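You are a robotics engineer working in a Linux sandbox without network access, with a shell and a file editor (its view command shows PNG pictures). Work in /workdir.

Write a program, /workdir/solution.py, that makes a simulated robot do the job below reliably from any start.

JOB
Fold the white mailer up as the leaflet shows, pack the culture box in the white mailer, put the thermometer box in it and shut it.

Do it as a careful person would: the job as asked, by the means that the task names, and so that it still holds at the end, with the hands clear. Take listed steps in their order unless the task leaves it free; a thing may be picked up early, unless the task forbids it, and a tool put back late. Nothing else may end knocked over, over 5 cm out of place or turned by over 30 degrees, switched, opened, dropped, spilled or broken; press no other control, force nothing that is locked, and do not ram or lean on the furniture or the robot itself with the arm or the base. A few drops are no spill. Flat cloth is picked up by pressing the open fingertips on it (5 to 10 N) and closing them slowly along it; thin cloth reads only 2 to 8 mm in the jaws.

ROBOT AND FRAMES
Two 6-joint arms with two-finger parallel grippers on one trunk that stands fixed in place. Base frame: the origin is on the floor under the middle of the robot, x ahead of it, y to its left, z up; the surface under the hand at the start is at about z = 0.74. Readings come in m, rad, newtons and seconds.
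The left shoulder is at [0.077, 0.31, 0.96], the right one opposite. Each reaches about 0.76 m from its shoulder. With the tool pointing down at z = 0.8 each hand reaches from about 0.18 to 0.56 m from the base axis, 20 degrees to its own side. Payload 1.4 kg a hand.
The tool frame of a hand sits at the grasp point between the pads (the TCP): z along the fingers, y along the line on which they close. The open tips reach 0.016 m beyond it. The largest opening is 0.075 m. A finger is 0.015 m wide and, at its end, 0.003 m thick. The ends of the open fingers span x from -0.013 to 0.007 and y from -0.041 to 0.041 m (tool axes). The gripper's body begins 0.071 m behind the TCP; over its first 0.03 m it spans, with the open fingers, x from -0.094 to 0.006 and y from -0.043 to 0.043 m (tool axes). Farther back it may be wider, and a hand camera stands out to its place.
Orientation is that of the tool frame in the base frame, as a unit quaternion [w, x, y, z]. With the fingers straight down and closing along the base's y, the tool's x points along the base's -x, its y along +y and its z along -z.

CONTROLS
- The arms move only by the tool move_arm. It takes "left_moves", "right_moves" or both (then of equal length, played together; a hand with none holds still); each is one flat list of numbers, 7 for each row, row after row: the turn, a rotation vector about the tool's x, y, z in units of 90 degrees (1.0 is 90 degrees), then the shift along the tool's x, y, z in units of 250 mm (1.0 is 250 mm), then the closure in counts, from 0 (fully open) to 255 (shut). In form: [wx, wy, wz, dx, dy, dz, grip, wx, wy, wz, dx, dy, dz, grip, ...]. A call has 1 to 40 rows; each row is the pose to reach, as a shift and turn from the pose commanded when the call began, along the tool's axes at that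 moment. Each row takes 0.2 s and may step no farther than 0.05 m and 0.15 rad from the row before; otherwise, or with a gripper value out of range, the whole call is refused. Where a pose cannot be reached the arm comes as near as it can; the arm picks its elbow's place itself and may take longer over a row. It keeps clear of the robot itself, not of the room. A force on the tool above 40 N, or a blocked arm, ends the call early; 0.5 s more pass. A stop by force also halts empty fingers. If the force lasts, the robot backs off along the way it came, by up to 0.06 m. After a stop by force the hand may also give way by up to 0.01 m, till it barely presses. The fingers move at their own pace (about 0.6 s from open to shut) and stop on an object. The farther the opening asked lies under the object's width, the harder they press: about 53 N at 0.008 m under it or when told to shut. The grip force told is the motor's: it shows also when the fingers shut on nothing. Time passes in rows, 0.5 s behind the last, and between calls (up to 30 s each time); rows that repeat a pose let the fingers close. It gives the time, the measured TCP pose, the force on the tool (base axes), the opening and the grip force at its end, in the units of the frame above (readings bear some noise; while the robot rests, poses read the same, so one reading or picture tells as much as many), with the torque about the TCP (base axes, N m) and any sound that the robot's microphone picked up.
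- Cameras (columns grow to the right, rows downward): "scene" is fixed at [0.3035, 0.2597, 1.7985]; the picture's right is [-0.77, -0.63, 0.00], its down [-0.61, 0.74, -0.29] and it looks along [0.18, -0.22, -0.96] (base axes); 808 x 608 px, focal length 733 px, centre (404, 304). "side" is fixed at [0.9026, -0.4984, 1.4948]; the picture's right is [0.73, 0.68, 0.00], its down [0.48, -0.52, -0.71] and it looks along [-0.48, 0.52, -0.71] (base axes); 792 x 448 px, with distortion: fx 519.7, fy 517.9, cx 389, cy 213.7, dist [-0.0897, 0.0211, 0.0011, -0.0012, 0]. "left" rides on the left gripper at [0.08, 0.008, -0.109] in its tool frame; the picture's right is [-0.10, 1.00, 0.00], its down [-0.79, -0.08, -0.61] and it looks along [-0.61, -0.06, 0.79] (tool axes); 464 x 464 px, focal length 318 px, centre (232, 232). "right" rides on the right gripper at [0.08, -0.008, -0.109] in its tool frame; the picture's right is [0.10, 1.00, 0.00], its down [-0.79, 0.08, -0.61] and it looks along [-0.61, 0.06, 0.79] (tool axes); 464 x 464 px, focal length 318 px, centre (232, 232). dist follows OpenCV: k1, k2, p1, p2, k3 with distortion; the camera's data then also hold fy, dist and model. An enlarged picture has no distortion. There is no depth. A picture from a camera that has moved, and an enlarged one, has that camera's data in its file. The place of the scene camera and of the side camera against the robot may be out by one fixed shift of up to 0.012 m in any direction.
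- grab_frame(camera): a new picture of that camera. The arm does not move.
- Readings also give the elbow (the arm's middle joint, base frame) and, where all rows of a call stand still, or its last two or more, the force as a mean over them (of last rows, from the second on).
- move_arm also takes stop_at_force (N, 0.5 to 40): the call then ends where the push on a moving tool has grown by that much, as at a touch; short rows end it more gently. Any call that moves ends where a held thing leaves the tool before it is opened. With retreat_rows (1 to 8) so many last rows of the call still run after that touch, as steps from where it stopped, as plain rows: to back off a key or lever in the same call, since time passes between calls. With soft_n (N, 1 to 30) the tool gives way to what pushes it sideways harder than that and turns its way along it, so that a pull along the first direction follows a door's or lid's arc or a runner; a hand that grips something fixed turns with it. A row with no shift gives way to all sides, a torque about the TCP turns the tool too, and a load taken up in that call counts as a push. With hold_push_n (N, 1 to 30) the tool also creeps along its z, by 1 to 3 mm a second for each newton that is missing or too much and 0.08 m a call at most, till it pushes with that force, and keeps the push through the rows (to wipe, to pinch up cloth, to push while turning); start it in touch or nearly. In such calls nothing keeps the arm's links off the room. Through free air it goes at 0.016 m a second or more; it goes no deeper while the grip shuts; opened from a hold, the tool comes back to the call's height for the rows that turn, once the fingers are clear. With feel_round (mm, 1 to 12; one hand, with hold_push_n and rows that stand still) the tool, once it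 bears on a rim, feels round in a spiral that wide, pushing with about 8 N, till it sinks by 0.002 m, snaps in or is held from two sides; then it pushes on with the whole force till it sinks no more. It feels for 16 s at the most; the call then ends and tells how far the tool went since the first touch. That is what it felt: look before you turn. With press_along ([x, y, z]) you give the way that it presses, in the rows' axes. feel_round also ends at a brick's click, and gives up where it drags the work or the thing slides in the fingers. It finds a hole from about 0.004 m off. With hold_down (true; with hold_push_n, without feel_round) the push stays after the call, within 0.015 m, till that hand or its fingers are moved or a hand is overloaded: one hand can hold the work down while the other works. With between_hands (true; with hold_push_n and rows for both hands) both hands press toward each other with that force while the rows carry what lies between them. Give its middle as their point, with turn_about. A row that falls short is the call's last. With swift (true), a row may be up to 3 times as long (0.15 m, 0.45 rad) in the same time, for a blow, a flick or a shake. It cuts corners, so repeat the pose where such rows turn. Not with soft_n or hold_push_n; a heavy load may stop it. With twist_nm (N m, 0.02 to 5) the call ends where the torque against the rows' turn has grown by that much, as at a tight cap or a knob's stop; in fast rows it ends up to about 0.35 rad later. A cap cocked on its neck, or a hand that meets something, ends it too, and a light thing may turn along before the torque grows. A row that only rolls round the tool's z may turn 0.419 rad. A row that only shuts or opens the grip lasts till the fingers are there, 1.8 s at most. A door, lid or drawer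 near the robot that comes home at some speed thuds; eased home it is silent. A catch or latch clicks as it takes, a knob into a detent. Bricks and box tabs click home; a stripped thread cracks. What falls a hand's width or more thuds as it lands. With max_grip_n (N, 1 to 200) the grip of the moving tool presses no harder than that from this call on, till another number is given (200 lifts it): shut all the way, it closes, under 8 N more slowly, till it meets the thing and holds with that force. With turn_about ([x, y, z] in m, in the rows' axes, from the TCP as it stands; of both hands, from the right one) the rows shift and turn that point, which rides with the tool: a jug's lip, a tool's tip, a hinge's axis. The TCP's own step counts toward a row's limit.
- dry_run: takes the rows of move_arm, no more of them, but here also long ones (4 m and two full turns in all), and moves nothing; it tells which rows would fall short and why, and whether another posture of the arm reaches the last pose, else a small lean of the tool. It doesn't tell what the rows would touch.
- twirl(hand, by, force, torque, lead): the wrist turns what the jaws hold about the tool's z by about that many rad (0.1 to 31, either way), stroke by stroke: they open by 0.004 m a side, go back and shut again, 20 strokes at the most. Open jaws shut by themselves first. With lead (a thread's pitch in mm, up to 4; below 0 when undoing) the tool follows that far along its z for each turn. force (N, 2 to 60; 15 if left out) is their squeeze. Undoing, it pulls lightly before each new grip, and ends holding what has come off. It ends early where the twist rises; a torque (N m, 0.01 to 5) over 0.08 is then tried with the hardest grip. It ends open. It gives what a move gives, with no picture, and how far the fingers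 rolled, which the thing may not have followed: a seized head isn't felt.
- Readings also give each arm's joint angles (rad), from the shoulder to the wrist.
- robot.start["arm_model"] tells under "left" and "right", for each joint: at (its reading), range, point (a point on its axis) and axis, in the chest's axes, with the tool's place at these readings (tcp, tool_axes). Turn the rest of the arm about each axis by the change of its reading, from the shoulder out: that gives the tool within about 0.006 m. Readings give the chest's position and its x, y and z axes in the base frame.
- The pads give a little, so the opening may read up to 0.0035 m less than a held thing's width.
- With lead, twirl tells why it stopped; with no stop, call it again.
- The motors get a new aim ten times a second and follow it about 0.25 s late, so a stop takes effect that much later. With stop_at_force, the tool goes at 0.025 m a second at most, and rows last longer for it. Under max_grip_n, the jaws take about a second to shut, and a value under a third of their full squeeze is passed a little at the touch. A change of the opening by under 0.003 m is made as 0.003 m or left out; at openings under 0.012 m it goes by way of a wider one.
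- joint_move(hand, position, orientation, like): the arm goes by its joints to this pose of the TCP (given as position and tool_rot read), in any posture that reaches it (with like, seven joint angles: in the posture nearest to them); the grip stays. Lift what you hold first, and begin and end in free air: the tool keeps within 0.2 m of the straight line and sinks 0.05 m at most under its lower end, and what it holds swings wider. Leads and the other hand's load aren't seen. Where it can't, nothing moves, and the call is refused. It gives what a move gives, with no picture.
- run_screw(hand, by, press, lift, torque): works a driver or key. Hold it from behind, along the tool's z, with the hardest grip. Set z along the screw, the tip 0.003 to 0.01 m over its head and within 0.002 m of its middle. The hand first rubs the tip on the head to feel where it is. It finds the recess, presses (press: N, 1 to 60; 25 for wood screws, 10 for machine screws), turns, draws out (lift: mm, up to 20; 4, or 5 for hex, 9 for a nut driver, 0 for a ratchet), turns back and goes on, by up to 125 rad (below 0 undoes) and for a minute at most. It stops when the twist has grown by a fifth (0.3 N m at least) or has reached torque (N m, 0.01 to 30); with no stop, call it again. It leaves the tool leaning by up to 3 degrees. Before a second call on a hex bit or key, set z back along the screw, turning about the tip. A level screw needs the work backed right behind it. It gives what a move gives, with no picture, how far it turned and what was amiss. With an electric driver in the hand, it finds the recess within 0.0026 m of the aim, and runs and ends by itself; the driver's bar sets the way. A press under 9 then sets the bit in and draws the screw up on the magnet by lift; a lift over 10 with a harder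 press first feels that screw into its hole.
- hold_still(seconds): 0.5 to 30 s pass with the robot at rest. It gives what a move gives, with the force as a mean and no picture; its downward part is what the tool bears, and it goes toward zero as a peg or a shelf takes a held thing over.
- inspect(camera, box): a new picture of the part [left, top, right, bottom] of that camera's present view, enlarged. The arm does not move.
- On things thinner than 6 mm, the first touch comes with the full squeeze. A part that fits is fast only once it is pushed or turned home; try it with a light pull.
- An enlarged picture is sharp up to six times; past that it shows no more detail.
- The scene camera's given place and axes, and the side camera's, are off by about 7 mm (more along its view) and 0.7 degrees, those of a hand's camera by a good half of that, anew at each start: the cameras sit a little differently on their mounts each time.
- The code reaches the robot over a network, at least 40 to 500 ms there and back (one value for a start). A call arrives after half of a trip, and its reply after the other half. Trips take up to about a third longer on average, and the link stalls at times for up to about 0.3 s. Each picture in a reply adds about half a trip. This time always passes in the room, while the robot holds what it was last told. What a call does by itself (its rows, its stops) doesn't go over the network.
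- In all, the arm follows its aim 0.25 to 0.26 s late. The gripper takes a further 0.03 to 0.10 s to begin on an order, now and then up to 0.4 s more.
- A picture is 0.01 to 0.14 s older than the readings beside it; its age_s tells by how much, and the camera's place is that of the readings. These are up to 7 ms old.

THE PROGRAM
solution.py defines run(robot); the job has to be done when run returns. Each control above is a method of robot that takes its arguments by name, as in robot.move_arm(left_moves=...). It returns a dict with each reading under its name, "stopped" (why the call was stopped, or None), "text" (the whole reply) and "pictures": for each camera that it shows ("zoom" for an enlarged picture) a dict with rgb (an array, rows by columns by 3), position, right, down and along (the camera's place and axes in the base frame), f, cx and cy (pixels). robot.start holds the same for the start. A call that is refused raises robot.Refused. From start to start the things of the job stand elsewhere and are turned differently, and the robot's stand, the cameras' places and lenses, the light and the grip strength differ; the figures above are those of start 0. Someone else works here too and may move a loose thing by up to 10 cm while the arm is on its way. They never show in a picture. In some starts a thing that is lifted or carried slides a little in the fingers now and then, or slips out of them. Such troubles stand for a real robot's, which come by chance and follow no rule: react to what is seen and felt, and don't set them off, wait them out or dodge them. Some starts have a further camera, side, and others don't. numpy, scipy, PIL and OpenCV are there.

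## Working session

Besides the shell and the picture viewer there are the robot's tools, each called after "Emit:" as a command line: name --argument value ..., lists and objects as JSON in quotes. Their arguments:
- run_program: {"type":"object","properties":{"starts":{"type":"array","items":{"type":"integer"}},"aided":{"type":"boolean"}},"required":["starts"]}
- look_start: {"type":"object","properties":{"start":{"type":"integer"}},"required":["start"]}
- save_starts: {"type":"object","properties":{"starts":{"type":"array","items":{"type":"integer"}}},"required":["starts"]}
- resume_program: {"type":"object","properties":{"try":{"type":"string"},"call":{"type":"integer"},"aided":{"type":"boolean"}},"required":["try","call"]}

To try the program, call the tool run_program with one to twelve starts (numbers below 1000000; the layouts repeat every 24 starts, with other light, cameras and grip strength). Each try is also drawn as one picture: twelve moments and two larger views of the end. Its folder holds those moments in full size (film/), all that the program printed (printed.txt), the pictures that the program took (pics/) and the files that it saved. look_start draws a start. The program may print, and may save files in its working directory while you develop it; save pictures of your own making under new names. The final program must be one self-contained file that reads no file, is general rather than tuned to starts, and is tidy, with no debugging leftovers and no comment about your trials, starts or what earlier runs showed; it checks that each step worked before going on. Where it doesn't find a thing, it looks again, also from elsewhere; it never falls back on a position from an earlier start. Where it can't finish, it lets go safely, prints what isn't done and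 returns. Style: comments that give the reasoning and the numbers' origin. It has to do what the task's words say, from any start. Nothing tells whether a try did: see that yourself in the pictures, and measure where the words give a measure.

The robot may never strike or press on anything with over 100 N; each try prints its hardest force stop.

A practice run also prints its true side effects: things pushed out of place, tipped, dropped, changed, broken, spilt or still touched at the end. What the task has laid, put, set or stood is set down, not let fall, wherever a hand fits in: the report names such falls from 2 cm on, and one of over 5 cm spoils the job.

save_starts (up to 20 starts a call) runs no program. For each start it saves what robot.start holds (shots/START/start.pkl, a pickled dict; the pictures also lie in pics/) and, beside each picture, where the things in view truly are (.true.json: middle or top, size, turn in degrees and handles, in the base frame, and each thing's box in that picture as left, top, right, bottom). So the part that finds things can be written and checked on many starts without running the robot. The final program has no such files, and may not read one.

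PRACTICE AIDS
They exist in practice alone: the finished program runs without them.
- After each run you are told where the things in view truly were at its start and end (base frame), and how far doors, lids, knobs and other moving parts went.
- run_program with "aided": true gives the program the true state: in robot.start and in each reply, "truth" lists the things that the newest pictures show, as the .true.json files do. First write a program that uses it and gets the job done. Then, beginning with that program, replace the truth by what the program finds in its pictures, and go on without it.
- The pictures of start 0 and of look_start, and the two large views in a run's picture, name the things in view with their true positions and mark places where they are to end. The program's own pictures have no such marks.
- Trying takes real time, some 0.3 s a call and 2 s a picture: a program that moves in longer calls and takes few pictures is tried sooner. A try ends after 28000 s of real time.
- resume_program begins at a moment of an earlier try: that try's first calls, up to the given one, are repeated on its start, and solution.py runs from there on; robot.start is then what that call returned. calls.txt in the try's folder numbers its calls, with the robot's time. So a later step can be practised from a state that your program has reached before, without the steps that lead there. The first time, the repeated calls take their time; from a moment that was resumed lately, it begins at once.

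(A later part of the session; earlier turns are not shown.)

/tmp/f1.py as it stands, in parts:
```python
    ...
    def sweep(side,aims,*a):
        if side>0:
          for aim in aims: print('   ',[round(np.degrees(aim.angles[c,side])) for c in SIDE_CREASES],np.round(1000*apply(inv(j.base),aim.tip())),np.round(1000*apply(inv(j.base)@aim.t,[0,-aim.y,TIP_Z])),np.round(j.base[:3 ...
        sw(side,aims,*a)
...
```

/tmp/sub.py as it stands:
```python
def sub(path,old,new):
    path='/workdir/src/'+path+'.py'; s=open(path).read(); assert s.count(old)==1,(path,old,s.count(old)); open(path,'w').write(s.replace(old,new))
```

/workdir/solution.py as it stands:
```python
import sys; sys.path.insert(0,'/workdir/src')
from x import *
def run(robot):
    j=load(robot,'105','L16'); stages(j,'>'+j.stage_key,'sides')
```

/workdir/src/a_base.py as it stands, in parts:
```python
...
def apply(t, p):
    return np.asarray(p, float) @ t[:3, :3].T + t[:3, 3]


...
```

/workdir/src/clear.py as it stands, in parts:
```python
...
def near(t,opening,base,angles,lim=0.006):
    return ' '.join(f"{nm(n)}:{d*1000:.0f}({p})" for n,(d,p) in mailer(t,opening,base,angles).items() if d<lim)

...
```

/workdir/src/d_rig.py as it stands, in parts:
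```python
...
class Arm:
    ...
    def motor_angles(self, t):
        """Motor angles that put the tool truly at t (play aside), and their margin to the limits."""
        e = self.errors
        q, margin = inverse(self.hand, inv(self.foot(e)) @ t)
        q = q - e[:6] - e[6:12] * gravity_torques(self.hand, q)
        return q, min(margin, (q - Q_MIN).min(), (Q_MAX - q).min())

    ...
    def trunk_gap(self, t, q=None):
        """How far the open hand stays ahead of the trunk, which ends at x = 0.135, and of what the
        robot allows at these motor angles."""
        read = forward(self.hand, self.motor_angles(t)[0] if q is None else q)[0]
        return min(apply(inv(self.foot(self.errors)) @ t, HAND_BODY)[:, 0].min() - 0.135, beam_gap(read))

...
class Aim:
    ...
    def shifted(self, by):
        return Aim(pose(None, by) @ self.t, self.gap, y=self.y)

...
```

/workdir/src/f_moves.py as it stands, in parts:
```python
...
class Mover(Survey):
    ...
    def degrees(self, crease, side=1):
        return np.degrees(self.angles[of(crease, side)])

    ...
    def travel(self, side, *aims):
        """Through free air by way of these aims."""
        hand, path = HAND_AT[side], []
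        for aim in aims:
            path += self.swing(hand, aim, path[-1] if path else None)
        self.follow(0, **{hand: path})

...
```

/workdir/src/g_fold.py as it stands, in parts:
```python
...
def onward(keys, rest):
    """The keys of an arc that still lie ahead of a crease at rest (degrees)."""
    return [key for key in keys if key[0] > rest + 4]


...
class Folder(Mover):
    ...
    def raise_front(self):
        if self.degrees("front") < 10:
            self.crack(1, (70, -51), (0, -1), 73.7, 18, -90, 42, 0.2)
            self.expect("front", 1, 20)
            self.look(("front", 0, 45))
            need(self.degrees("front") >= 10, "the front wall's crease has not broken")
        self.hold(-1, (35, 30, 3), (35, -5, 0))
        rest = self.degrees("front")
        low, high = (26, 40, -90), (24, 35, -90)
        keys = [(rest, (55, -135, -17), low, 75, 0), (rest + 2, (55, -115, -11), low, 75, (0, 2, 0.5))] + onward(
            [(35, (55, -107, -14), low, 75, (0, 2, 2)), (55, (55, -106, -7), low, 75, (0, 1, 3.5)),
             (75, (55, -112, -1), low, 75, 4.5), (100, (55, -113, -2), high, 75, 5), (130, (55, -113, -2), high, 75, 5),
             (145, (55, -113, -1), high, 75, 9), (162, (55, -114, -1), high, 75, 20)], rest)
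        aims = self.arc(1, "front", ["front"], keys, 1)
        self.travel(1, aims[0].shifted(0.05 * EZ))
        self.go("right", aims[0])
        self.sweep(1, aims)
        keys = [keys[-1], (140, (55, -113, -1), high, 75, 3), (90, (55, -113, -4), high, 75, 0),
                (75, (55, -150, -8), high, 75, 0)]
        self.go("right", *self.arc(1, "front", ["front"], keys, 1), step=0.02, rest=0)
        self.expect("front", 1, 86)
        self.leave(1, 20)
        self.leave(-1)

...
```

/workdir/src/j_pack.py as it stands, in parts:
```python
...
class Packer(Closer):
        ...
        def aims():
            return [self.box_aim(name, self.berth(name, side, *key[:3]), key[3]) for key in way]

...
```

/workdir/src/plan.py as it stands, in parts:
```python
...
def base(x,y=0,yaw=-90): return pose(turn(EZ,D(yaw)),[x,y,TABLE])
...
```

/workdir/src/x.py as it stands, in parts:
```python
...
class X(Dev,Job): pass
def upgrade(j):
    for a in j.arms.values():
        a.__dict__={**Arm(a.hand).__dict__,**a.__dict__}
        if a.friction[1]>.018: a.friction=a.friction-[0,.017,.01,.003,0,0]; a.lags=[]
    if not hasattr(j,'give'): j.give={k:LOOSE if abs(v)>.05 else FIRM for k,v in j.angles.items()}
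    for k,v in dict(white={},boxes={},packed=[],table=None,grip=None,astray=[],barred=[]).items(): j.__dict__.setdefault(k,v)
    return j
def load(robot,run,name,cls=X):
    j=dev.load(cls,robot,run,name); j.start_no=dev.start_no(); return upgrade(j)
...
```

```bash
cd /workdir; cat src/a_base.py src/d_rig.py
```

```text
"""Folds the white mailer as its leaflet shows, packs the culture box and the thermometer box, and shuts it.

The flat blank is found first and serves as the target on which both arms and all cameras are
calibrated. It is then pushed square before the robot and folded: front and back wall up, ears in,
side walls over till their tabs click. The boxes go in while the wings are still out of the way;
then tuck and wings are folded, and the lid is shut. A jointed model of the mailer is fitted to
pictures after each step, and a step that has not come right is done again.
"""
import copy
import re

import cv2
import numpy as np
from scipy.optimize import least_squares
from scipy.spatial.transform import Rotation

HANDS = ("left", "right")
SIDE = {"left": 1.0, "right": -1.0}
OTHER = {"left": "right", "right": "left"}
EX, EY, EZ = np.eye(3)
TABLE = 0.74


def unit(v):
    v = np.asarray(v, float)
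    return v / np.linalg.norm(v)


def turn(axis, angle):
    """Rotation matrix about a unit axis."""
    x, y, z = axis
    k = np.array([[0, -z, y], [z, 0, -x], [-y, x, 0]], float)
    return np.eye(3) + np.sin(angle) * k + (1 - np.cos(angle)) * (k @ k)


def rotmat(v):
    a = np.linalg.norm(v)
    return turn(np.asarray(v) / a, a) if a > 1e-12 else np.eye(3)


def rotvec(r):
    return Rotation.from_matrix(r).as_rotvec()


def pose(r=None, p=None):
    t = np.eye(4)
    if r is not None:
        t[:3, :3] = r
    if p is not None:
        t[:3, 3] = p
    return t


def inv(t):
    return pose(t[:3, :3].T, -t[:3, :3].T @ t[:3, 3])


def apply(t, p):
    return np.asarray(p, float) @ t[:3, :3].T + t[:3, 3]


def twist(v):
    """Pose from six numbers: a rotation vector and a shift."""
    return pose(rotmat(v[:3]), v[3:6])


def about(point, axis, angle):
    r = turn(axis, angle)
    return pose(r, np.asarray(point, float) - r @ point)


def frame(z, x):
    """Tool axes with the fingers along z and the camera's side towards x."""
    z = unit(z)
    x = unit(np.asarray(x, float) - z * np.dot(x, z))
    return np.stack([x, np.cross(z, x), z], 1)


def blend(a, b, s):
    r = a[:3, :3] @ rotmat(s * rotvec(a[:3, :3].T @ b[:3, :3]))
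    return pose(r, a[:3, 3] + s * (b[:3, 3] - a[:3, 3]))


def apart(a, b):
    """Distance and angle between two poses."""
    c = (np.trace(a[:3, :3].T @ b[:3, :3]) - 1) / 2
    return np.linalg.norm(a[:3, 3] - b[:3, 3]), np.arccos(np.clip(c, -1, 1))


def wrap(a):
    return (a + np.pi) % (2 * np.pi) - np.pi


# ---------------------------------------------------------------- the arms
# The links are those of robot.start["arm_model"], turned to the joint angles
# Q_REF: upper arm upright, forearm level, fingers straight down.
Q_REF = np.array([0, 0, np.pi / 2, np.pi / 2, np.pi / 2, 0])
Q_MIN = np.array([-2.583, -1.536, 0.035, -1.536, 0.035, -2.059])
Q_MAX = np.array([3.019, 2.059, 3.054, 1.536, 3.107, 2.059])
R_DOWN = np.diag([-1.0, 1.0, -1.0])
WRIST_IN_TOOL = np.array([-0.044, 0.0, -0.1663])
UPPER, FORE, FORE_BEND = 0.264, np.hypot(0.245, 0.06), np.arctan2(0.06, 0.245)


def joint_lines(hand):
    s = SIDE[hand]
    points = np.array([[0.06, 0.3 * s, 0.96], [0.08, 0.3 * s, 0.96], [0.08, 0.3 * s, 1.224],
                       [0.325, 0.3 * s, 1.284], [0.325, 0.3 * s, 1.21], [0.325, 0.3 * s, 1.21]])
    axes = np.array([-s * EZ, EY, EY, EY, s * EX, s * EZ])
    return points, axes


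LINES = {hand: joint_lines(hand) for hand in HANDS}


def forward(hand, q):
    """Tool pose, and the joints' points and axes, at the joint angles q."""
    points, axes = LINES[hand]
    r, p = np.eye(3), np.zeros(3)
    pts, axs = np.zeros((6, 3)), np.zeros((6, 3))
    for i in range(6):
        pts[i], axs[i] = r @ points[i] + p, r @ axes[i]
        r = r @ turn(axes[i], q[i] - Q_REF[i])
        p = pts[i] - r @ points[i]
    r = r @ R_DOWN
    return pose(r, pts[5] - r @ WRIST_IN_TOOL), pts, axs


def inverse(hand, t):
    """Joint angles (elbow up) for a tool pose, and the least margin to a limit in rad."""
    s = SIDE[hand]
    w = apply(t, WRIST_IN_TOOL) - LINES[hand][0][0]
    yaw = np.arctan2(w[1], w[0])
    m = turn(EZ, -yaw) @ t[:3, :3] @ R_DOWN
    pitch = np.arctan2(m[0, 2], m[2, 2])
    lean = -np.arcsin(np.clip(m[1, 2], -1, 1))
    roll = np.arctan2(m[1, 0], m[1, 1])
    x = np.hypot(w[0], w[1]) - 0.02 + 0.074 * np.sin(pitch)
    z = w[2] + 0.074 * np.cos(pitch)
    d = np.hypot(x, z)
    spare = UPPER + FORE - d
    d = np.clip(d, 0.02, UPPER + FORE - 1e-6)
    q2 = np.arctan2(x, z) - np.arccos((UPPER ** 2 + d * d - FORE ** 2) / (2 * UPPER * d))
    q3 = np.pi - np.arccos((UPPER ** 2 + FORE ** 2 - d * d) / (2 * UPPER * FORE)) + FORE_BEND
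    q = np.array([-s * yaw, q2, q3, pitch - q2 - q3 + np.pi, s * lean + np.pi / 2, s * roll])
    # A stretched elbow counts as a limit too: 0.01 m of spare reach is worth 0.1 rad.
    return q, min((q - Q_MIN).min(), (Q_MAX - q).min(), 10 * spare)
from c_things import *


# ------------------------------------------------- where the hands truly are
def gravity_torques(hand, q):
    """Rough torques of the arm's own weight; they only serve to scale its sag."""
    t, pts, axes = forward(hand, q)
    masses = np.array([0, 1.4, 1.0, 0.45, 0.4, 0.6])
    centres = np.array([pts[0], (pts[1] + pts[2]) / 2, (pts[2] + pts[3]) / 2, (pts[3] + pts[4]) / 2, pts[5],
                        apply(t, [-0.044, 0, -0.09])])
    moments = np.cumsum((masses[:, None] * centres)[::-1], 0)[::-1] - np.cumsum(masses[::-1])[::-1, None] * pts
    return -9.81 * (moments[:, 1] * axes[:, 0] - moments[:, 0] * axes[:, 1])


def beam_gap(t):
    """How far the hand is from where the robot refuses it, at the beam under its shoulders (by dry_run, to 4 mm)."""
    x, y, z = apply(t, HAND_BODY).T
    return (x[(z < 0.88) & (np.abs(y) < 0.44)] - 0.161).min(initial=1.0)


class Arm:
    """The readings come from the motors. What lies between them and the true tool pose is
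    fitted at each start: the joints' zero errors, sag and play, and the place of the arm's foot."""

    # zero errors (rad), sag (rad / N m), play (rad), foot (rad, m): typical values and their spread
    MEAN = np.r_[np.zeros(6), [0, 7e-4, 5e-4, 9e-3, 0.012, 0], [-0.0023, -0.0012, -5e-4, -9e-4, -0.0025, -0.0013],
                 [0, -0.015, 0, 0, 0, 0]]
    SIGMA = np.r_[[0.02, 0.015, 0.02, 0.05, 0.04, 0.03], [1e-6, 5e-4, 1e-3, 5e-3, 8e-3, 1e-6], np.full(6, 8e-4),
                  [0.006, 0.01, 0.015, 0.025, 0.025, 0.005]]
    # How far a command has to lead each joint before friction lets it move (rad, and rad more for
    # each N m of its load), and how far it hangs under its command; all as read in free air.
    FRICTION = np.array([0.007, 0.01, 0.008, 0.02, 0.016, 0.0125])
    LOAD_FRICTION = np.array([0, 0.002, 0.002, 0.007, 0, 0])
    DROOP = np.array([0, 0.003, 0.002, 0.0015, 0, 0])
    # The joints' stiffness (N m / rad), from the forces read while pressing on the table.
    STIFFNESS = np.array([70, 75, 70, 12, 10, 8])

    def __init__(self, hand):
        self.hand = hand
        self.errors = self.MEAN.copy()
        self.mount = None
        self.friction, self.droop = self.FRICTION.copy(), self.DROOP.copy()
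        self.q = None
        self.heading = np.zeros(6)
        self.command = None
        self.goal = None
        self.lags = []
        self.opening = OPEN
        self.grip_limit = 200
        self.sent = None
        self.carrying = self.jolted = False
        self.way_back = []

    def foot(self, errors):
        shoulder = pose(None, LINES[self.hand][0][0])
        return shoulder @ twist(errors[18:]) @ inv(shoulder)

    def true_pose(self, q=None, heading=None, errors=None):
        q, heading = (self.q, self.heading) if q is None else (q, heading)
        e = self.errors if errors is None else errors
        bent = q + e[:6] + e[6:12] * gravity_torques(self.hand, q) + e[12:18] * heading
        return self.foot(e) @ forward(self.hand, bent)[0]

    def motor_angles(self, t):
        """Motor angles that put the tool truly at t (play aside), and their margin to the limits."""
        e = self.errors
        q, margin = inverse(self.hand, inv(self.foot(e)) @ t)
        q = q - e[:6] - e[6:12] * gravity_torques(self.hand, q)
        return q, min(margin, (q - Q_MIN).min(), (Q_MAX - q).min())

    def nearest_angles(self, aim):
        """The same for an aim. One that lies at the edge of the reach is tilted about its fingertip, by up
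        to 15 degrees: about the line between the fingertips, or any way if they are shut."""
        best = self.motor_angles(aim.t)
        for angle in np.radians(np.arange(1, 16)):
            if best[1] > 0.03:
                break
            axes = [way * aim.t[:3, k] for k in ((1, 0) if aim.gap < 0.001 and not self.carrying else (1,)) for way in (1, -1)]
            best = max([best] + [self.motor_angles(about(aim.tip(), axis, angle) @ aim.t) for axis in axes], key=lambda b: b[1])
        return best

    def trunk_gap(self, t, q=None):
        """How far the open hand stays ahead of the trunk, which ends at x = 0.135, and of what the
        robot allows at these motor angles."""
        read = forward(self.hand, self.motor_angles(t)[0] if q is None else q)[0]
        return min(apply(inv(self.foot(self.errors)) @ t, HAND_BODY)[:, 0].min() - 0.135, beam_gap(read))

    def ease(self, t):
        """The margin to the joints' limits or, if that is less, to the trunk; 0.01 m counts as 0.1 rad."""
        q, margin = self.motor_angles(t)
        return min(margin, 10 * self.trunk_gap(t, q) - 0.05)

    def load_friction(self, q):
        return self.LOAD_FRICTION * np.abs(gravity_torques(self.hand, q))

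    def tip(self):
        """Where the fingertip that the hand works with truly is."""
        return apply(self.true_pose(), [0, self.goal.y, TIP_Z])

    def miss(self):
        return self.goal.tip() - self.tip()

    def shortfall(self):
        """The further force that would bring the fingertip from where it is to where it should be."""
        t, pts, axes = forward(self.hand, self.q)
        levers = np.cross(axes, apply(t, [0, self.goal.y, TIP_Z]) - pts)
        return np.linalg.solve(levers.T @ (levers / self.STIFFNESS[:, None]), self.miss())

    def calibrate(self, told_mount, fingers, views):
        """Fit the errors to camera poses that were measured on the blank."""
        def weight(information, floor):
            spread = np.linalg.inv(information + np.eye(6)) + np.diag(floor ** 2)
            return np.linalg.cholesky(np.linalg.inv(spread)).T

        # What the model leaves unexplained is about 2 mrad and 0.5 mm.
        weights = [weight(v[3], np.array([0.002] * 3 + [0.0005] * 3)) for v in views]
        finger_weight = weight(fingers[1], np.array([0.002] * 3 + [0.0005] * 3))

        def misses(x):
            errors, mount = self.MEAN + x[:24] * self.SIGMA, told_mount @ twist(x[24:] * MOUNT_SIGMA)
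            out = [x, finger_weight @ (x[24:] * MOUNT_SIGMA - fingers[0])]
            for (q, heading, seen, _), w in zip(views, weights):
                d = inv(seen) @ self.true_pose(q, heading, errors) @ mount
                out.append(w @ np.r_[rotvec(d[:3, :3]), d[:3, 3]])
            return np.concatenate(out)

        fit = least_squares(misses, np.zeros(30), loss="soft_l1", f_scale=2.5, max_nfev=25)
        self.errors = self.MEAN + fit.x[:24] * self.SIGMA
        self.mount = told_mount @ twist(fit.x[24:] * MOUNT_SIGMA)
        return np.sqrt(np.mean(fit.fun[36:] ** 2))


class Trouble(Exception):
    """A step went wrong; the text says how."""


def need(condition, otherwise):
    if not condition:
        raise Trouble(otherwise)


class Aim:
    """What a hand is to do at one moment: its true pose, its opening, and the force (base
    axes) with which it pushes at a fingertip, which lies at this y of the tool."""

    def __init__(self, t, gap, push=0, y=0.0):
        self.t, self.gap, self.push, self.y = t, gap, np.zeros(3) + push, y

    def tip(self):
        return apply(self.t, [0, self.y, TIP_Z])

    def towards(self, other, s):
        """Part of the way to another aim; the fingertip goes straight."""
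        y = self.y + s * (other.y - self.y)
        r = blend(self.t, other.t, s)[:3, :3]
        tip = self.tip() + s * (other.tip() - self.tip())
        return Aim(pose(r, tip - r @ [0, y, TIP_Z]), self.gap + s * (other.gap - self.gap),
                   self.push + s * (other.push - self.push), y)

    def shifted(self, by):
        return Aim(pose(None, by) @ self.t, self.gap, y=self.y)

    def pushing(self, force):
        aim = copy.copy(self)
        aim.push = np.zeros(3) + force
        return aim


def through(start, aims, step=0.012):
    """One aim for each row of 0.2 s: at most step (m), and 6 rad or 600 N for each metre of it."""
    path = []
    for b in aims:
        a = path[-1] if path else start
        d, turned = apart(a.t, b.t)
        n = int(max(d, turned / 6, np.linalg.norm(b.push - a.push) / 600, abs(b.gap - a.gap) / 2) / step) + 1
        path += [a.towards(b, (i + 1) / n) for i in range(n)]
    return path


class Rig:
    """Both arms, driven along true poses with their errors and friction allowed for."""

    def __init__(self, robot):
        self.robot = robot
        self.arms = {hand: Arm(hand) for hand in HANDS}
        self.reply = None
        self.clicks = 0
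        self.note(robot.start)
        for hand, arm in self.arms.items():
            arm.mount = inv(self.read_pose(hand)) @ Picture(robot.start["pictures"][hand]).told

    def read_pose(self, hand):
        w, x, y, z = self.reply[hand + "_tool_rot"]
        return pose(Rotation.from_quat([x, y, z, w]).as_matrix(), self.reply[hand + "_position"])

    def note(self, reply):
        self.reply = reply
        self.clicks += sum(line.count("click") for line in reply["text"].splitlines() if line.startswith("heard"))
        for hand, arm in self.arms.items():
            arm.q = np.array(reply[hand + "_joint angles"])[[0, 1, 3, 4, 5, 6]]
            arm.opening = reply[hand + "_gripper_width"]
        return reply

    def take_over(self, hand):
        """Rows count from the last command, which no reading tells: give one that is known."""
        arm = self.arms[hand]
        t = forward(hand, arm.q)[0]
        x, y, z, w = Rotation.from_matrix(t[:3, :3]).as_quat()
        try:
            self.note(self.robot.joint_move(hand=hand, position=t[:3, 3].tolist(), orientation=[w, x, y, z],
                                            like=np.insert(arm.q, 2, 0).tolist()))
            arm.jolted = False
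        except self.robot.Refused:
            # Close to the trunk this is refused; the reading has to do till the hand is in the open.
            arm.jolted = True
        arm.command = t
        self.resume(hand)

    def resume(self, hand):
        """Go on from where a hand truly is."""
        arm = self.arms[hand]
        arm.goal = Aim(arm.true_pose(), arm.goal.gap if arm.goal else OPEN)

    def commands(self, arm, path):
        """Joint commands for a path. The joints are springs with friction: each is led by its
        friction the way it moves, and by the twist that gives the wanted force."""
        mark, out = arm.nearest_angles(arm.goal)[0], []
        for aim in path:
            q, margin = arm.nearest_angles(aim)
            need(margin > -0.03, "the %s hand cannot reach %s" % (arm.hand, np.round(aim.tip(), 3)))
            # A joint turns round only once the path has gone back by more than the readings' grain.
            moved = np.abs(q - mark) > np.where((q - mark) * arm.heading > 0, 0, 0.002)
            arm.heading = np.where(moved, np.sign(q - mark), arm.heading)
            mark = np.where(moved, q, mark)
            lead = arm.heading * (arm.friction + arm.load_friction(q) - arm.errors[12:18]) - arm.droop
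            t, pts, axes = forward(arm.hand, q)
            give = np.cross(axes, apply(t, [0, aim.y, TIP_Z]) - pts) / arm.STIFFNESS[:, None]
            # A hard push puts the command well behind the hand, at times too near the trunk. The push is then
            # slanted forwards, as far as friction allows; shifting the command, the last resort, tilts the hand.
            for slant in np.linspace(0, 0.2, 9):
                sent = q + lead + give @ (aim.push + slant * np.linalg.norm(aim.push) * EX)
                t = forward(arm.hand, sent)[0]
                lack = 0.009 - beam_gap(t)
                if lack <= 0:
                    break
            else:
                sent = inverse(arm.hand, pose(None, lack * EX) @ t)[0]
            out.append(np.r_[np.clip(sent, Q_MIN + 0.002, Q_MAX - 0.002), aim.gap])
        arm.goal = path[-1]
        return out

    def follow(self, rest=1, **paths):
        """Move the named hands along their paths, together; rest more rows let them settle."""
        wanted = [self.commands(self.arms[hand], path) for hand, path in paths.items()]
        steps = [np.array([qs[min(k, len(qs) - 1)] for qs in wanted]) for k in range(max(map(len, wanted)) + rest)]
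        hands = list(paths)
        for _ in range(len(steps) // 10 + 8):
            hands, steps = self.play(hands, steps)
            if not steps:
                return
        raise Trouble("the move keeps being stopped")

    def play(self, hands, steps):
        """One call of move_arm for the first of these joint commands; returns the hands and commands still to do."""
        arms = [self.arms[hand] for hand in hands]
        last = np.array([np.r_[inverse(arm.hand, arm.command)[0], q[6]] for arm, q in zip(arms, steps[0])])
        rows = []
        for step in steps:
            # Rows are put in where a step would pass the robot's limits of 0.05 m and 0.15 rad.
            gaps = [apart(forward(hand, a)[0], forward(hand, b)[0]) for hand, a, b in zip(hands, last, step)]
            n = max(max(int(d / 0.046), int(a / 0.14)) for d, a in gaps) + 1
            rows += [last + (step - last) * (i + 1) / n for i in range(n)]
            last = step
        moves = {}
        for k, arm in enumerate(arms):
            numbers = []
            for row in rows[:40]:
                d = inv(arm.command) @ forward(arm.hand, row[k])[0]
                closure = round(255 * np.clip(1 - row[k, 6] / OPEN, 0, 1))
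                numbers += [*(rotvec(d[:3, :3]) / (np.pi / 2)), *(d[:3, 3] / 0.25), closure]
            moves[arm.hand + "_moves"] = [float(v) for v in numbers]
        reply = self.note(self.robot.move_arm(**moves, max_grip_n=min(arm.grip_limit for arm in arms)))
        for arm, sent in zip(arms, rows[:40][-1]):
            arm.command, arm.sent = forward(arm.hand, sent)[0], sent
        trouble = reply["stopped"] or next((key for key in reply if "out of reach" in key), None)
        if not trouble:
            return hands, rows[40:]
        if "now the measured one" not in trouble:
            for hand in hands:
                self.take_over(hand)
            raise Trouble(trouble)
        # A stop leaves both hands with commands that are known only roughly.
        for hand, arm in self.arms.items():
            arm.command, arm.jolted = self.read_pose(hand), True
        row = re.search(r"row (\d+)", trouble)
        if "held thing" in trouble and row and not any(arm.carrying for arm in arms):
            # A flap that slides off a pad counts as a lost load, which it is not. The stop has
            # also eased the hand that holds the work down, so that one joins in from here on.
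            holders = [hand for hand, arm in self.arms.items() if hand not in hands and arm.goal.push.any()]
            k = int(row.group(1)) - 1
            return hands + holders, [np.vstack([row, *(self.arms[hand].sent for hand in holders)]) for row in rows[k:k + 1] + rows[k:]]
        for hand in HANDS:
            self.resume(hand)
        raise Trouble(trouble)

    def go(self, hand, *aims, step=0.012, rest=1):
        self.follow(rest, **{hand: through(self.arms[hand].goal, aims, step)})

    def arrive(self, hand, *aims, step=0.012, within=0.0025):
        """Go through free air, and once or twice more if the fingertip ends too far off."""
        self.go(hand, *aims, step=step, rest=2)
        for _ in range(2):
            if np.linalg.norm(self.arms[hand].miss()) > within:
                self.resume(hand)
                self.go(hand, aims[-1], rest=2)

    def swing(self, hand, target, start=None, step=0.035):
        """A path to an aim that is straight in the joints, for long ways through free air."""
        arm = self.arms[hand]
        start = start or arm.goal
        a, b = arm.nearest_angles(start)[0], arm.nearest_angles(target)[0]
        n = max(int(np.abs(b - a).max() / (3 * step)), int(apart(start.t, target.t)[0] / step)) + 1
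        return [Aim(arm.true_pose(a + (b - a) * (i + 1) / n, 0), target.gap) for i in range(n - 1)] + [target]

    def learn_friction(self, hand):
        """After a move through free air, each joint trails its command by its friction and droop."""
        arm = self.arms[hand]
        arm.lags.append((arm.heading, inverse(hand, arm.command)[0] - arm.q - arm.heading * arm.load_friction(arm.q)))
        headings, lags = (np.array(v) for v in zip(*arm.lags))
        for i in range(6):
            rows = np.r_[np.c_[headings[:, i], -np.ones(len(lags))], np.eye(2)]
            arm.friction[i], arm.droop[i] = np.linalg.pinv(rows) @ np.r_[lags[:, i], arm.FRICTION[i], arm.DROOP[i]]

    def hand_picture(self, hand):
        arm = self.arms[hand]
        pic = Picture(self.robot.grab_frame(camera=hand)["pictures"][hand])
        pic.pose = arm.true_pose() @ arm.mount
        pic.hide([apply(arm.true_pose(), p) for p in hand_parts(arm.opening)[:9]] + self.body(OTHER[hand]), 6)
        return pic

    def body(self, hand):
        """Convex pieces that cover a hand and its arm."""
        arm = self.arms[hand]
        t = arm.true_pose()
        _, pts, axes = forward(hand, arm.q)
        # The fifth joint's motor stands out ahead of the wrist.
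        pts[5] += 0.07 * SIDE[hand] * axes[4]
        pts = apply(arm.foot(arm.errors), pts)
        ball = 0.05 * np.concatenate([np.eye(3), -np.eye(3), box_corners(*[(-0.577, 0.577)] * 3)])
        links = [np.concatenate([pts[i] + ball, pts[j] + ball]) for i, j in ((1, 2), (2, 3), (3, 5), (4, 5))]
        return [apply(t, p) for p in hand_parts(arm.opening)] + links
```

```bash
cd /workdir; cat mkdev.sh; sed -n 140,162p runs/105_start261/calls.txt | cut -c1-260; grep -n "^15[0-9] " runs/105_start261/trace.txt | cut -c1-260 | head -20; head -c 1500 runs/105_start261/trace.txt
```

```text
#!/bin/bash
# mkdev.sh                 -> whole chain ; mkdev.sh RUN CK [LAST] -> resume (CK = stage key or Lnn = after look nn)
if [ -z "$1" ] || [ "$1" = - ]; then body="stages(fresh(robot),None,'${2:-shut}')"
elif [[ "$2" == L* ]]; then body="j=load(robot,'$1','$2'); stages(j,'>'+j.stage_key,'${3:-shut}')"
else body="stages(load(robot,'$1','$2'),'$2','${3:-shut}')"; fi
printf "import sys; sys.path.insert(0,'/workdir/src')\nfrom x import *\ndef run(robot):\n    $body\n" > /workdir/solution.py
140 322.0 s move_arm
141 323.7 s move_arm
142 330.4 s move_arm
143 333.5 s move_arm
144 337.7 s move_arm
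145 341.4 s move_arm
146 344.8 s move_arm
147 345.2 s inspect
148 345.8 s grab_frame
149 346.4 s grab_frame
150 347.3 s grab_frame
151 350.2 s move_arm
152 351.9 s move_arm
153 354.5 s move_arm
154 355.8 s move_arm
155 359.5 s move_arm
156 361.7 s move_arm
157 363.1 s move_arm
158 365.0 s move_arm
159 367.7 s move_arm
160 369.1 s move_arm
161 371.0 s move_arm
162 376.3 s move_arm
100:151 hold176 l[-82,28,66] m[-1,-6,-3] p[0,0,0] F[0,1,1] w0/46 | 
101:152 hold177 l[-43,26,10] m[-1,-4,-3] p[0,0,0] F[-1,-3,1] w0/45 | 
102:153 hold178 l[-41,31,2] m[-6,1,-1] p[0,0,-20] F[-5,-5,27] w0/45 | 
103:154 hold180 l[-42,29,-2] m[-7,-1,-5] p[0,0,-25] F[-4,-3,30] w0/45 | 
104:155 raise_front53 r[56,-127,47] m[1,11,1] p[0,0,0] F[-0,-0,1] w75/0 | 
105:156 raise_front54 r[59,-86,14] m[0,0,0] p[0,0,0] F[-1,-2,7] w75/0 | front=10
106:157 withdraw21 l[-31,32,11] m[8,1,6] p[0,0,0] F[-1,-3,7] w20/0 | 
107:158 draw_back187 l[-75,35,60] m[3,-0,-2] p[0,0,0] F[0,0,-1] w20/0 | 
108:159 leave193 l[-240,-47,168] m[0,-2,-2] p[0,0,0] F[0,2,1] w75/0 | 
3 park60 l[-253,549,210] m[-3,-1,-0] p[0,0,0] F[-1,-3,-1] w75/0 r[-252,-551,209] m[-2,-1,-1] p[0,0,0] F[1,-3,2] w75/0 | X=403 Y=62 yaw=-66
6 calibrate99 l[-92,4,220] m[0,-3,0] p[0,0,0] F[-3,-2,-2] w75/0 | 
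8 calibrate99 l[-16,-67,117] m[1,2,-3] p[0,0,0] F[-3,-1,-1] w0/43 | 
10 calibrate99 l[28,-87,79] m[-1,1,-1] p[0,0,0] F[2,-0,-1] w75/0 | 
12 calibrate99 l[-46,-11,76] m[0,1,2] p[0,0,0] F[2,1,-1] w0/43 | 
14 calibrate99 l[-108,101,74] m[-1,0,-0] p[0,0,0] F[-1,-3,1] w74/0 | 
16 calibrate99 l[-153,121,80] m[-0,0,0] p[0,0,0] F[1,2,-0] w0/45 | 
18 calibrate99 l[-108,101,70] m[-1,0,-0] p[0,0,0] F[-2,-3,-0] w75/0 | 
20 calibrate99 l[-155,-8,80] m[-0,1,0] p[0,0,0] F[3,1,-2] w0/45 | 
22 calibrate99 l[-16,-69,68] m[1,0,-1] p[0,0,0] F[-4,-1,1] w75/0 | 
24 calibrate99 l[-124,-66,54] m[1,-0,0] p[0,0,0] F[3,2,-1] w0/45 | 
26 park60 l[-525,19,211] m[-1,-1,1] p[0,0,0] F[1,-2,-1] w75/0 | 
29 calibrate99 r[55,-147,221] m[-4,-2,1] p[0,0,0] F[1,-3,-1] w75/0 | 
31 calibrate99 r[153,-54,118] m[1,1,-2] p[0,0,0] F[1,-4,0] w0/43 | 
33 calibrate99 r[-91,5,77] m[2,-3,-3] p[0,0,0] F[-3,2,-1] w75/0 | 
35 calibrate99 r[90,-72,74] m[-1,-0,-1] p[0,0,0] F[-1,3,-1] w0/44 | 
37 calibrate99 r[170,-18,75] m[1,0,1] p[0,0,0] F[-2,-4,0] w75/0 | 
39 calibrate99 r[155,-56,80] m[3,-1,-0] p[0,0,0] F[1,2,-2] w0/43 | 
41 calibrate99 r[141,38,70] m[3,-1,-0] p[0,0,0] F[0,-6,0] w75/0 | 
43 calibrate99 r[46,-52,80] m[1,-0,-0] p[0,0,0] F[-0,2,-2] w0/41 | 
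45 calibrate99 r[91,-71,67] m[-0,1,-2] p[0,0,0] F[0,-1,0] w75/0 | 
47 
```

```bash
cd /workdir; cat src/x.py; cat build.py
```

```text
"""experiment helpers (M frame in mm)"""
from l_job import *
import dev, clear, sys, pickle
def short(k): return k if isinstance(k,str) else {'front ear':'fe','back ear':'be'}.get(k[0],k[0][0])+'RL'[k[1]<0]
D=np.radians
NAME={'front':'front wall','back':'back wall','lid':'lid','tuck':'tuck flap'}
for s_,w_ in ((1,'right'),(-1,'left')):
    NAME.update({('outer',s_):w_+' outer wall',('top',s_):w_+' wall top',('inner',s_):w_+' inner wall',('front ear',s_):w_+' front ear',('back ear',s_):w_+' back ear',('wing',s_):w_+' lid wing'})
def caller():
    f=sys._getframe(2)
    while f.f_code.co_name in('follow','go','arrive','travel','sweep'): f=f.f_back
    return f.f_code.co_name+str(f.f_lineno)
class Dev:
    cams=('scene',); quiet=False; fake=False; clicks=0; low=[]
    def trace_calibration(j,hand,views,misfit): print(hand,len(views),'views',round(misfit,2))
    def where(j,h,y=None): a=j.arms[h]; return apply(inv(j.base)@a.true_pose(),[0,a.goal.y if y is None else y,TIP_Z])*1000
    def rep(j,h,label,y=None): j.fake or j.quiet or label in('holding','rolled','pinched','slid','gripped','set down') or print(label,h[0],j.where(h,y),'miss',j.where(h,y)-apply(inv(j.base),j.arms[h].goal.tip())*1000,'F',j.base[:3,:3].T@np.array(j.reply[h+'_force']),'w',round(j.reply[h+'_gripper_width']*1000,1),j.reply[h+'_grip_force'])
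    def snap(j,label,cams=('side',),**k): dev.snap(j,label,cams=cams,**k)
    watch=(); verbose=False
    def trace(j,h,axes):
        if j.fake or not j.watch or not j.verbose: return
        a=j.arms[h]; print('   ',j.ang(*j.watch),'push',axes.T@a.goal.push,'miss',1000*axes.T@(apply(a.true_pose(),[0,a.goal.y,TIP_Z])-a.goal.tip()),'F',-axes.T@j.reply[h+'_force'])
    def true_angles(j):
        T=dev.truth(j); return {k:D(T[n]['now']) for k,n in NAME.items() if n in T and 'now' in T[n]}
    def pictures(j,base): j._pics=super().pictures(base); return j._pics
    def look(j,*searches,label=None,**kw):
        label=label or sys._getframe(1).f_code.co_name+str(sys._getframe(1).f_lineno)
        if j.fake: return j.flush(label)
        b0,A0,G0=j.base,dict(j.angles),dict(j.give); T={}
        try: shape=super().look(*searches,**kw)
        finally:
            pics=j._pics; del j._pics
            for r in j.robot.recent[-3:]: T.update({t['name'].replace('white mailer','').strip():t for t in r.get('truth') or []})
            TA={k:D(T[n]['now']) for k,n in NAME.items() if n in T and 'now' in T[n]}
            j.robot.npic+=1; pickle.dump((label,[dev.pack(p) for p in pics],b0,A0,G0,searches,kw,TA),open(f'look_{j.robot.npic:03d}.pkl','wb'))
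            ims=[cv2.resize(p.rgb[...,::-1],(int(464*p.rgb.shape[1]/p.rgb.shape[0]),464),interpolation=cv2.INTER_AREA) for p in pics]; im=np.hstack(ims); cv2.putText(im,label,(8,30),0,1,(0,255,255),2); cv2.imwrite(f'look_{j.robot.npic:03d}.jpg',im)
        pickle.dump((dev.pack(j.scene_picture()),j.base,dict(j.angles)),open(f'full_{j.robot.npic:03d}.pkl','wb'))
        d=inv(b0)@j.base
        print('look',j.robot.npic,f'c{j.robot.n} | {shape.share():.2f} moved {d[0,3]*1000:.0f},{d[1,3]*1000:.0f},{np.degrees(d[1,0]):.1f}',' '.join(short(k)+f'={np.degrees(v):.0f}'+(f'({np.degrees(TA[k]):.0f}!)' if abs(TA.get(k,v)-v)>D(3) else '') for k,v in j.angles.items() if j.give[k]>.05 and abs(v-j.told.get(k,0))>D(2) or abs(TA.get(k,v)-v)>D(3)))
        j.told=dict(j.angles); dev.save(j,f'L{j.robot.npic}',True)
        return shape
    told={}
    def trace_box(j,name,pic,cam,t,length,share,was=None):
        T=[x for x in j.robot.last.get('truth') or [] if x['name']==name]; im=pic.rgb[...,::-1].copy(); s=f'{name[:5]} {cam} {length*1000:.0f} {share:.2f}'
        if t is not None:
            for p in box_outline(pic,name,t,j.panels())[1]: cv2.circle(im,tuple(np.round(p).astype(int)),1,(255,0,0),-1)
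            if was is not None: d=inv(was)@t; s+=f' slid {d[:3,3]*1000} tilt {np.degrees(rotvec(d[:3,:3])[1]):.0f}'
            else: s+=f' at {t[0,3]:.3f},{t[1,3]:.3f},{np.degrees(heading_of(t)):.0f} M{apply(inv(j.base),t[:3,3])[:2]*1000}'
        cv2.putText(im,s[:22],(8,30),0,.8,(0,255,255),2); j.robot.npic+=1; cv2.imwrite(f'box_{j.robot.npic:03d}.jpg',im)
        if share<.93 or was is None or np.linalg.norm(d[:3,3])>.004: print('  box',j.robot.npic,s)
    def spot(j,*a): return j.fake or super().spot(*a)
    def hand_picture(j,h): return None if j.fake else super().hand_picture(h)
    def sits_well(j,n,h): return j.fake or super().sits_well(n,h)
    def find_blank(j):
        pic=super().find_blank(); e=j.__dict__.pop('expected',None); p,h=flat(j.base[:3,3]),flat(j.base[:3,0])
        if e: print(f'  push {e[3][0]} k{e[4]} {e[5]*1000:.0f}/{e[2]} -> {p.real:.3f},{p.imag:.3f},{np.degrees(np.angle(h)):.1f} err {(p-e[0]).real*1000:.0f},{(p-e[0]).imag*1000:.0f},{np.degrees(np.angle(h/e[1])):.1f}')
        return pic
    use_truth=True; near={}; tips=False
    def flush(j,label=''):
        print('--',label,'; '.join(f'{k[0]}={v[0]*1000:.0f}({v[1]} {v[2]} {v[3]})' for k,v in j.near.items() if j.tips or not k[1])); j.near.clear()
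    def peek(j,label=''):
        if j.fake: return j.flush(label)
    def ang(j,*names):
        if j.fake: return ''
        T=dev.truth(j); m=T.get('')
        return ' '.join(f"{''.join(w[0] for w in n.split())}={T[n]['now'] if n in T else '?'}" for n in names)+(f" @{m['centre'][0]},{m['centre'][1]},{m['yaw']:.0f}" if m else '')
    logged={}
    def log(j,who,hands):
        s=f'{j.robot.n} {who}'; v=lambda a:','.join(f'{x:.0f}' for x in a); R=j.base[:3,:3].T
        for h in hands:
            a=j.arms[h]; s+=f' {h[0]}[{v(j.where(h))}] m[{v(-1000*R@a.miss())}] p[{v(R@a.goal.push)}] F[{v(R@np.array(j.reply[h+"_force"]))}] w{a.opening*1000:.0f}/{j.reply[h+"_grip_force"]:.0f}'
        now={short(k):np.degrees(x) for k,x in j.true_angles().items()}; m=dev.truth(j).get('')
        if m: now.update(X=m['centre'][0]*1000,Y=m['centre'][1]*1000,yaw=m['yaw'],tilt=m['tilt'])
        ch={k:x for k,x in now.items() if abs(x-j.logged.get(k,0))>1.4}; j.logged={**j.logged,**ch}
        open('trace.txt','a').write(s+' | '+' '.join(f'{k}={x:.0f}' for k,x in ch.items())+'\n')
    def follow(j,rest=1,**paths):
        n=max(len(p) for p in paths.values()); worst=(9,); near={}; reach=(9,)
        for k in list(range(0,n,1 if j.fake else 3))+[n-1]:
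            a={h:(paths[h][min(k,len(paths[h])-1)] if h in paths else j.arms[h].goal) for h in HANDS}
            worst=min(worst,clear.hands(j.arms['left'],a['left'].t,a['left'].gap,j.arms['right'],a['right'].t,a['right'].gap)+(k,))
            for h in paths:
                worst=min(worst,clear.trunk(j.arms[h],a[h].t,a[h].gap)+(k,)); reach=min(reach,(j.arms[h].motor_angles(a[h].t)[1],h,k))
            if j.fake:
                A=next((x.angles for x in a.values() if hasattr(x,'angles')),j.angles)
                for h in HANDS:
                    if h in paths or A is not j.angles:
                        for name,(d,part) in [*clear.mailer(a[h].t,a[h].gap,j.base,A,True).items(),*[(n,(d,l.upper())) for n,(d,l) in clear.links(j.arms[h],a[h].t,j.base,A).items()]]:
                            key=h[0]+':'+clear.nm(name)+'*'*part.isupper()
                            if d<near.get(key,(.005,))[0]: near[key]=(d,part,k,' '.join(f'{short(c)}{np.degrees(a):.0f}' for c,a in A.items() if abs(a-j.angles.get(c,0))>.01))
        who=j.robot.n+1 if not j.fake else __import__('sys')._getframe(0).f_code.co_name and caller()
        if worst[0]<0.005: print('!! clearance',round(worst[0]*1000),worst[1:],'of',n,'call',who)
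        if reach[0]<(.15 if j.fake else 0.05): print('!! reach',round(reach[0],2),reach[1:],'of',n,'call',who)
        if not j.fake:
            try: return super().follow(rest,**paths)
            finally: j.log(caller(),paths)
        for h,p in paths.items():
            for aim in p:
                w=apply(inv(j.base)@aim.t,clear.shape(round(aim.gap*1000))[0][::7]); j.low.append(w[w[:,2]<.03])
        for k,v in near.items():
            key=(k,'tip' in v[1])
            if v[0]<j.near.get(key,(9,))[0]: j.near[key]=(v[0],v[1],who,v[3])
        j.rows+=n+rest+3
        for h,p in paths.items():
            arm=j.arms[h]; arm.goal=p[-1].towards(p[-1],0); arm.q=arm.motor_angles(arm.goal.t)[0]; arm.opening=max(arm.goal.gap,abs(arm.goal.y)/.522)
            j.reply[h+'_grip_force']=10 if .001<arm.goal.gap<.066 else 0
_through=through
def through_dev(start,aims,step=0.012):
    path=[]; last=start
    for b in aims:
        seg=_through(last,[b],step); A=getattr(last,'angles',None) or getattr(b,'angles',None); last=b
        if hasattr(b,'angles'):
            for i,x in enumerate(seg): x.angles={k:A.get(k,0)+(v-A.get(k,0))*(i+1)/len(seg) for k,v in b.angles.items()}
        path+=seg
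    return path
for m_ in ('d_rig','f_moves','g_fold','h_lid','j_pack','k_push'): sys.modules[m_].through=through_dev
class X(Dev,Job): pass
def upgrade(j):
    for a in j.arms.values():
        a.__dict__={**Arm(a.hand).__dict__,**a.__dict__}
        if a.friction[1]>.018: a.friction=a.friction-[0,.017,.01,.003,0,0]; a.lags=[]
    if not hasattr(j,'give'): j.give={k:LOOSE if abs(v)>.05 else FIRM for k,v in j.angles.items()}
    for k,v in dict(white={},boxes={},packed=[],table=None,grip=None,astray=[],barred=[]).items(): j.__dict__.setdefault(k,v)
    return j
def load(robot,run,name,cls=X):
    j=dev.load(cls,robot,run,name); j.start_no=dev.start_no(); return upgrade(j)
def offline(run,name,cls=X):
    import pickle,glob
    n,d=pickle.load(open(glob.glob(f'/workdir/runs/{run}*/ck_{name}.pkl')[0],'rb')); j=cls.__new__(cls); j.__dict__.update(d); return upgrade(j)
def fake(x=.39,y=0,yaw=-90,**A):
    from plan import ang
    j=offline('022','survey'); j.fake=True; j.rows=0; j.reply={**{h+'_grip_force':0 for h in HANDS},**{h+'_force':[0,0,25] for h in HANDS}}; j.base=pose(turn(EZ,D(yaw)),[x,y,TABLE]); j.angles={**dict.fromkeys(CREASES,0.),**ang(**A)}
    j.give={k:LOOSE if abs(v)>.05 else FIRM for k,v in j.angles.items()}
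    for s,h in HAND_AT.items():
        a=j.arms[h]; a.errors=Arm.MEAN.copy(); a.errors[18:]=0; a.goal=j.ready(s); a.q=a.motor_angles(a.goal.t)[0]
    return j
KEYS=['survey','laid','walls','ears','sides','cult','therm','flaps','shut']
def stages(j,first=None,last='shut'):
    """run the stages after checkpoint `first` up to `last`, saving checkpoints"""
    import time,traceback
    j.__dict__.setdefault('shut',False); a=KEYS.index(first)+1 if first in KEYS else KEYS.index(first[1:]) if first else 0
    for key,(name,stage) in list(zip(KEYS,j.stages()))[a:KEYS.index(last)+1]:
        j.stage_key=key
        try: stage()
        except (Trouble,j.robot.Refused) as t:
            print('STOPPED in',name,':',t,[f'{f.name}:{f.lineno}' for f in traceback.extract_tb(t.__traceback__)][1:]); j.let_go(); return False
        dev.save(j,key)
    return True
def fresh(robot):
    j=X(dev.Proxy(robot)); j.start_no=dev.start_no(); return j
def tab(j,label,side=1):
    T=dev.truth(j); w='right' if side>0 else 'left'
    try: o,t,i=[T[w+n]['now'] for n in(' outer wall',' wall top',' inner wall')]
    except KeyError: print(label,'no truth'); return
    p=panel_poses(np.eye(4),{('outer',1):D(o),('top',1):D(t),('inner',1):D(i)})[('inner',1)]
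    h=HAND_AT[side]
    print(label,o,t,i,'back',T.get('back wall',{}).get('now'),'tab',1000*apply(p,[.238,0,.0015])[[0,2]],'tip',j.where(h,0),'F',j.base[:3,:3].T@np.array(j.reply[h+'_force']),'w',round(j.reply[h+'_gripper_width']*1000,1),j.reply[h+'_grip_force'],'clicks',j.clicks)
"""python build.py [out]: joins src/ into one file without the development hooks"""
import re,sys
MODS='a_base b_model c_see c_shape c_things d_rig e_survey f_moves g_fold h_lid i_plan j_pack k_push l_job'.split()
parts=[]
for m in MODS:
    s=open(f'/workdir/src/{m}.py').read()
    s=re.sub(r'^from [a-z]_\w+ import \*\n','',s,flags=re.M)
    s=re.sub(r'^ +self\.(rep|trace|peek|trace_box|trace_calibration)\(.*\n','',s,flags=re.M)
    s=re.sub(r'^ +self\.expected = .*\n','',s,flags=re.M)
    s=s.replace(' or self.fake','')
    s=s.replace('aims[-1].angles, aims[-1].axes = angles, ','aims[-1].axes = ').replace('aim.angles, aim.axes = angles, ','aim.axes = ')
    parts.append(s.strip('\n'))
out='\n\n\n'.join(parts)+'\n'
assert not re.search(r'fake|\.rep\(|trace|peek',out.replace('np.trace','').replace('traced','')),re.findall(r'.*(?:fake|\.rep\(|trace|peek).*',out)
compile(out,'solution.py','exec')
open(sys.argv[1] if sys.argv[1:] else '/workdir/solution.py','w').write(out); print(len(out.splitlines()),'lines')
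```

```bash
cd /workdir; ls /tmp/sub.py tools; cat /tmp/sub.py; cat > /tmp/e1.py <<'E'
import sys; sys.path.insert(0,'/tmp')
from sub import sub
sub('g_fold','''        keys = [(rest, (55, -135, -17), low, 75, 0), (rest + 2, (55, -115, -11), low, 75, (0, 2, 0.5))] + onward(
''','''        # The outer fingertip comes down beyond the wall's edge, with the hand leaning aside because the trunk is near.
        keys = [(rest, (55, -135, -min(17, 1.2 * rest)), (26, 18, -90), 75, 0),
                (rest + 2, (55, -115, -11), low, 75, (0, 2, 0.5))] + onward(
''')
sub('g_fold','''        self.travel(1, aims[0].shifted(0.05 * EZ))
        self.go("right", aims[0])
        self.sweep(1, aims)
        keys = [keys[-1], (140''','''        self.travel(1, aims[0].shifted(0.05 * EZ))
        self.go("right", aims[0])
        self.sweep(1, aims)
        keys = [keys[-1], (140''')
E
python /tmp/e1.py; cat > /tmp/g1.py <<'E'
import sys; sys.path.insert(0,'/workdir/src')
from x import *
import pickle
n,d=pickle.load(open('/workdir/runs/105_start261/ck_L8.pkl','rb')); j=X.__new__(X); j.__dict__.update(d); upgrade(j)
print(n,j.base[:3,3],j.degrees('front'))
a=j.arms['right']; rest=j.degrees('front')
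for b in (40,30,18,10):
    keys=[(rest,(55,-135,-min(17,1.2*rest)),(26,b,-90),75,0),(rest+2,(55,-115,-11),(26,40,-90),75,(0,2,.5))]
    for aim in j.arc(1,'front',['front'],keys,1):
        print(b,np.round(1000*apply(inv(j.base),aim.tip())),round(1000*a.trunk_gap(aim.t)),round(a.motor_angles(aim.t)[1],2), np.round(1000*apply(inv(j.base)@aim.t,[0,-aim.y,TIP_Z])))
E
python /tmp/g1.py
```

```text
/tmp/sub.py

tools:
k1.py
k2.py
k4.py
k5.py
k6.py
l1.py
ld.py
s1.py
sub.py
def sub(path,old,new):
    path='/workdir/src/'+path+'.py'; s=open(path).read(); assert s.count(old)==1,(path,old,s.count(old)); open(path,'w').write(s.replace(old,new))
150 [ 0.4 -0.   0.7] 10.594603961015302
40 [  55. -136.    1.] -11 0.5 [ 59. -61.  23.]
40 [  55. -116.    1.] 9 0.54 [ 59. -41.  23.]
30 [  55. -136.    1.] 1 0.5 [ 58. -60.  18.]
30 [  55. -116.    1.] 9 0.54 [ 59. -41.  23.]
18 [  55. -136.    1.] 10 0.52 [ 57. -59.  12.]
18 [  55. -116.    1.] 9 0.54 [ 59. -41.  23.]
10 [  55. -136.    1.] 17 0.55 [ 56. -58.   7.]
10 [  55. -116.    1.] 9 0.54 [ 59. -41.  23.]
```

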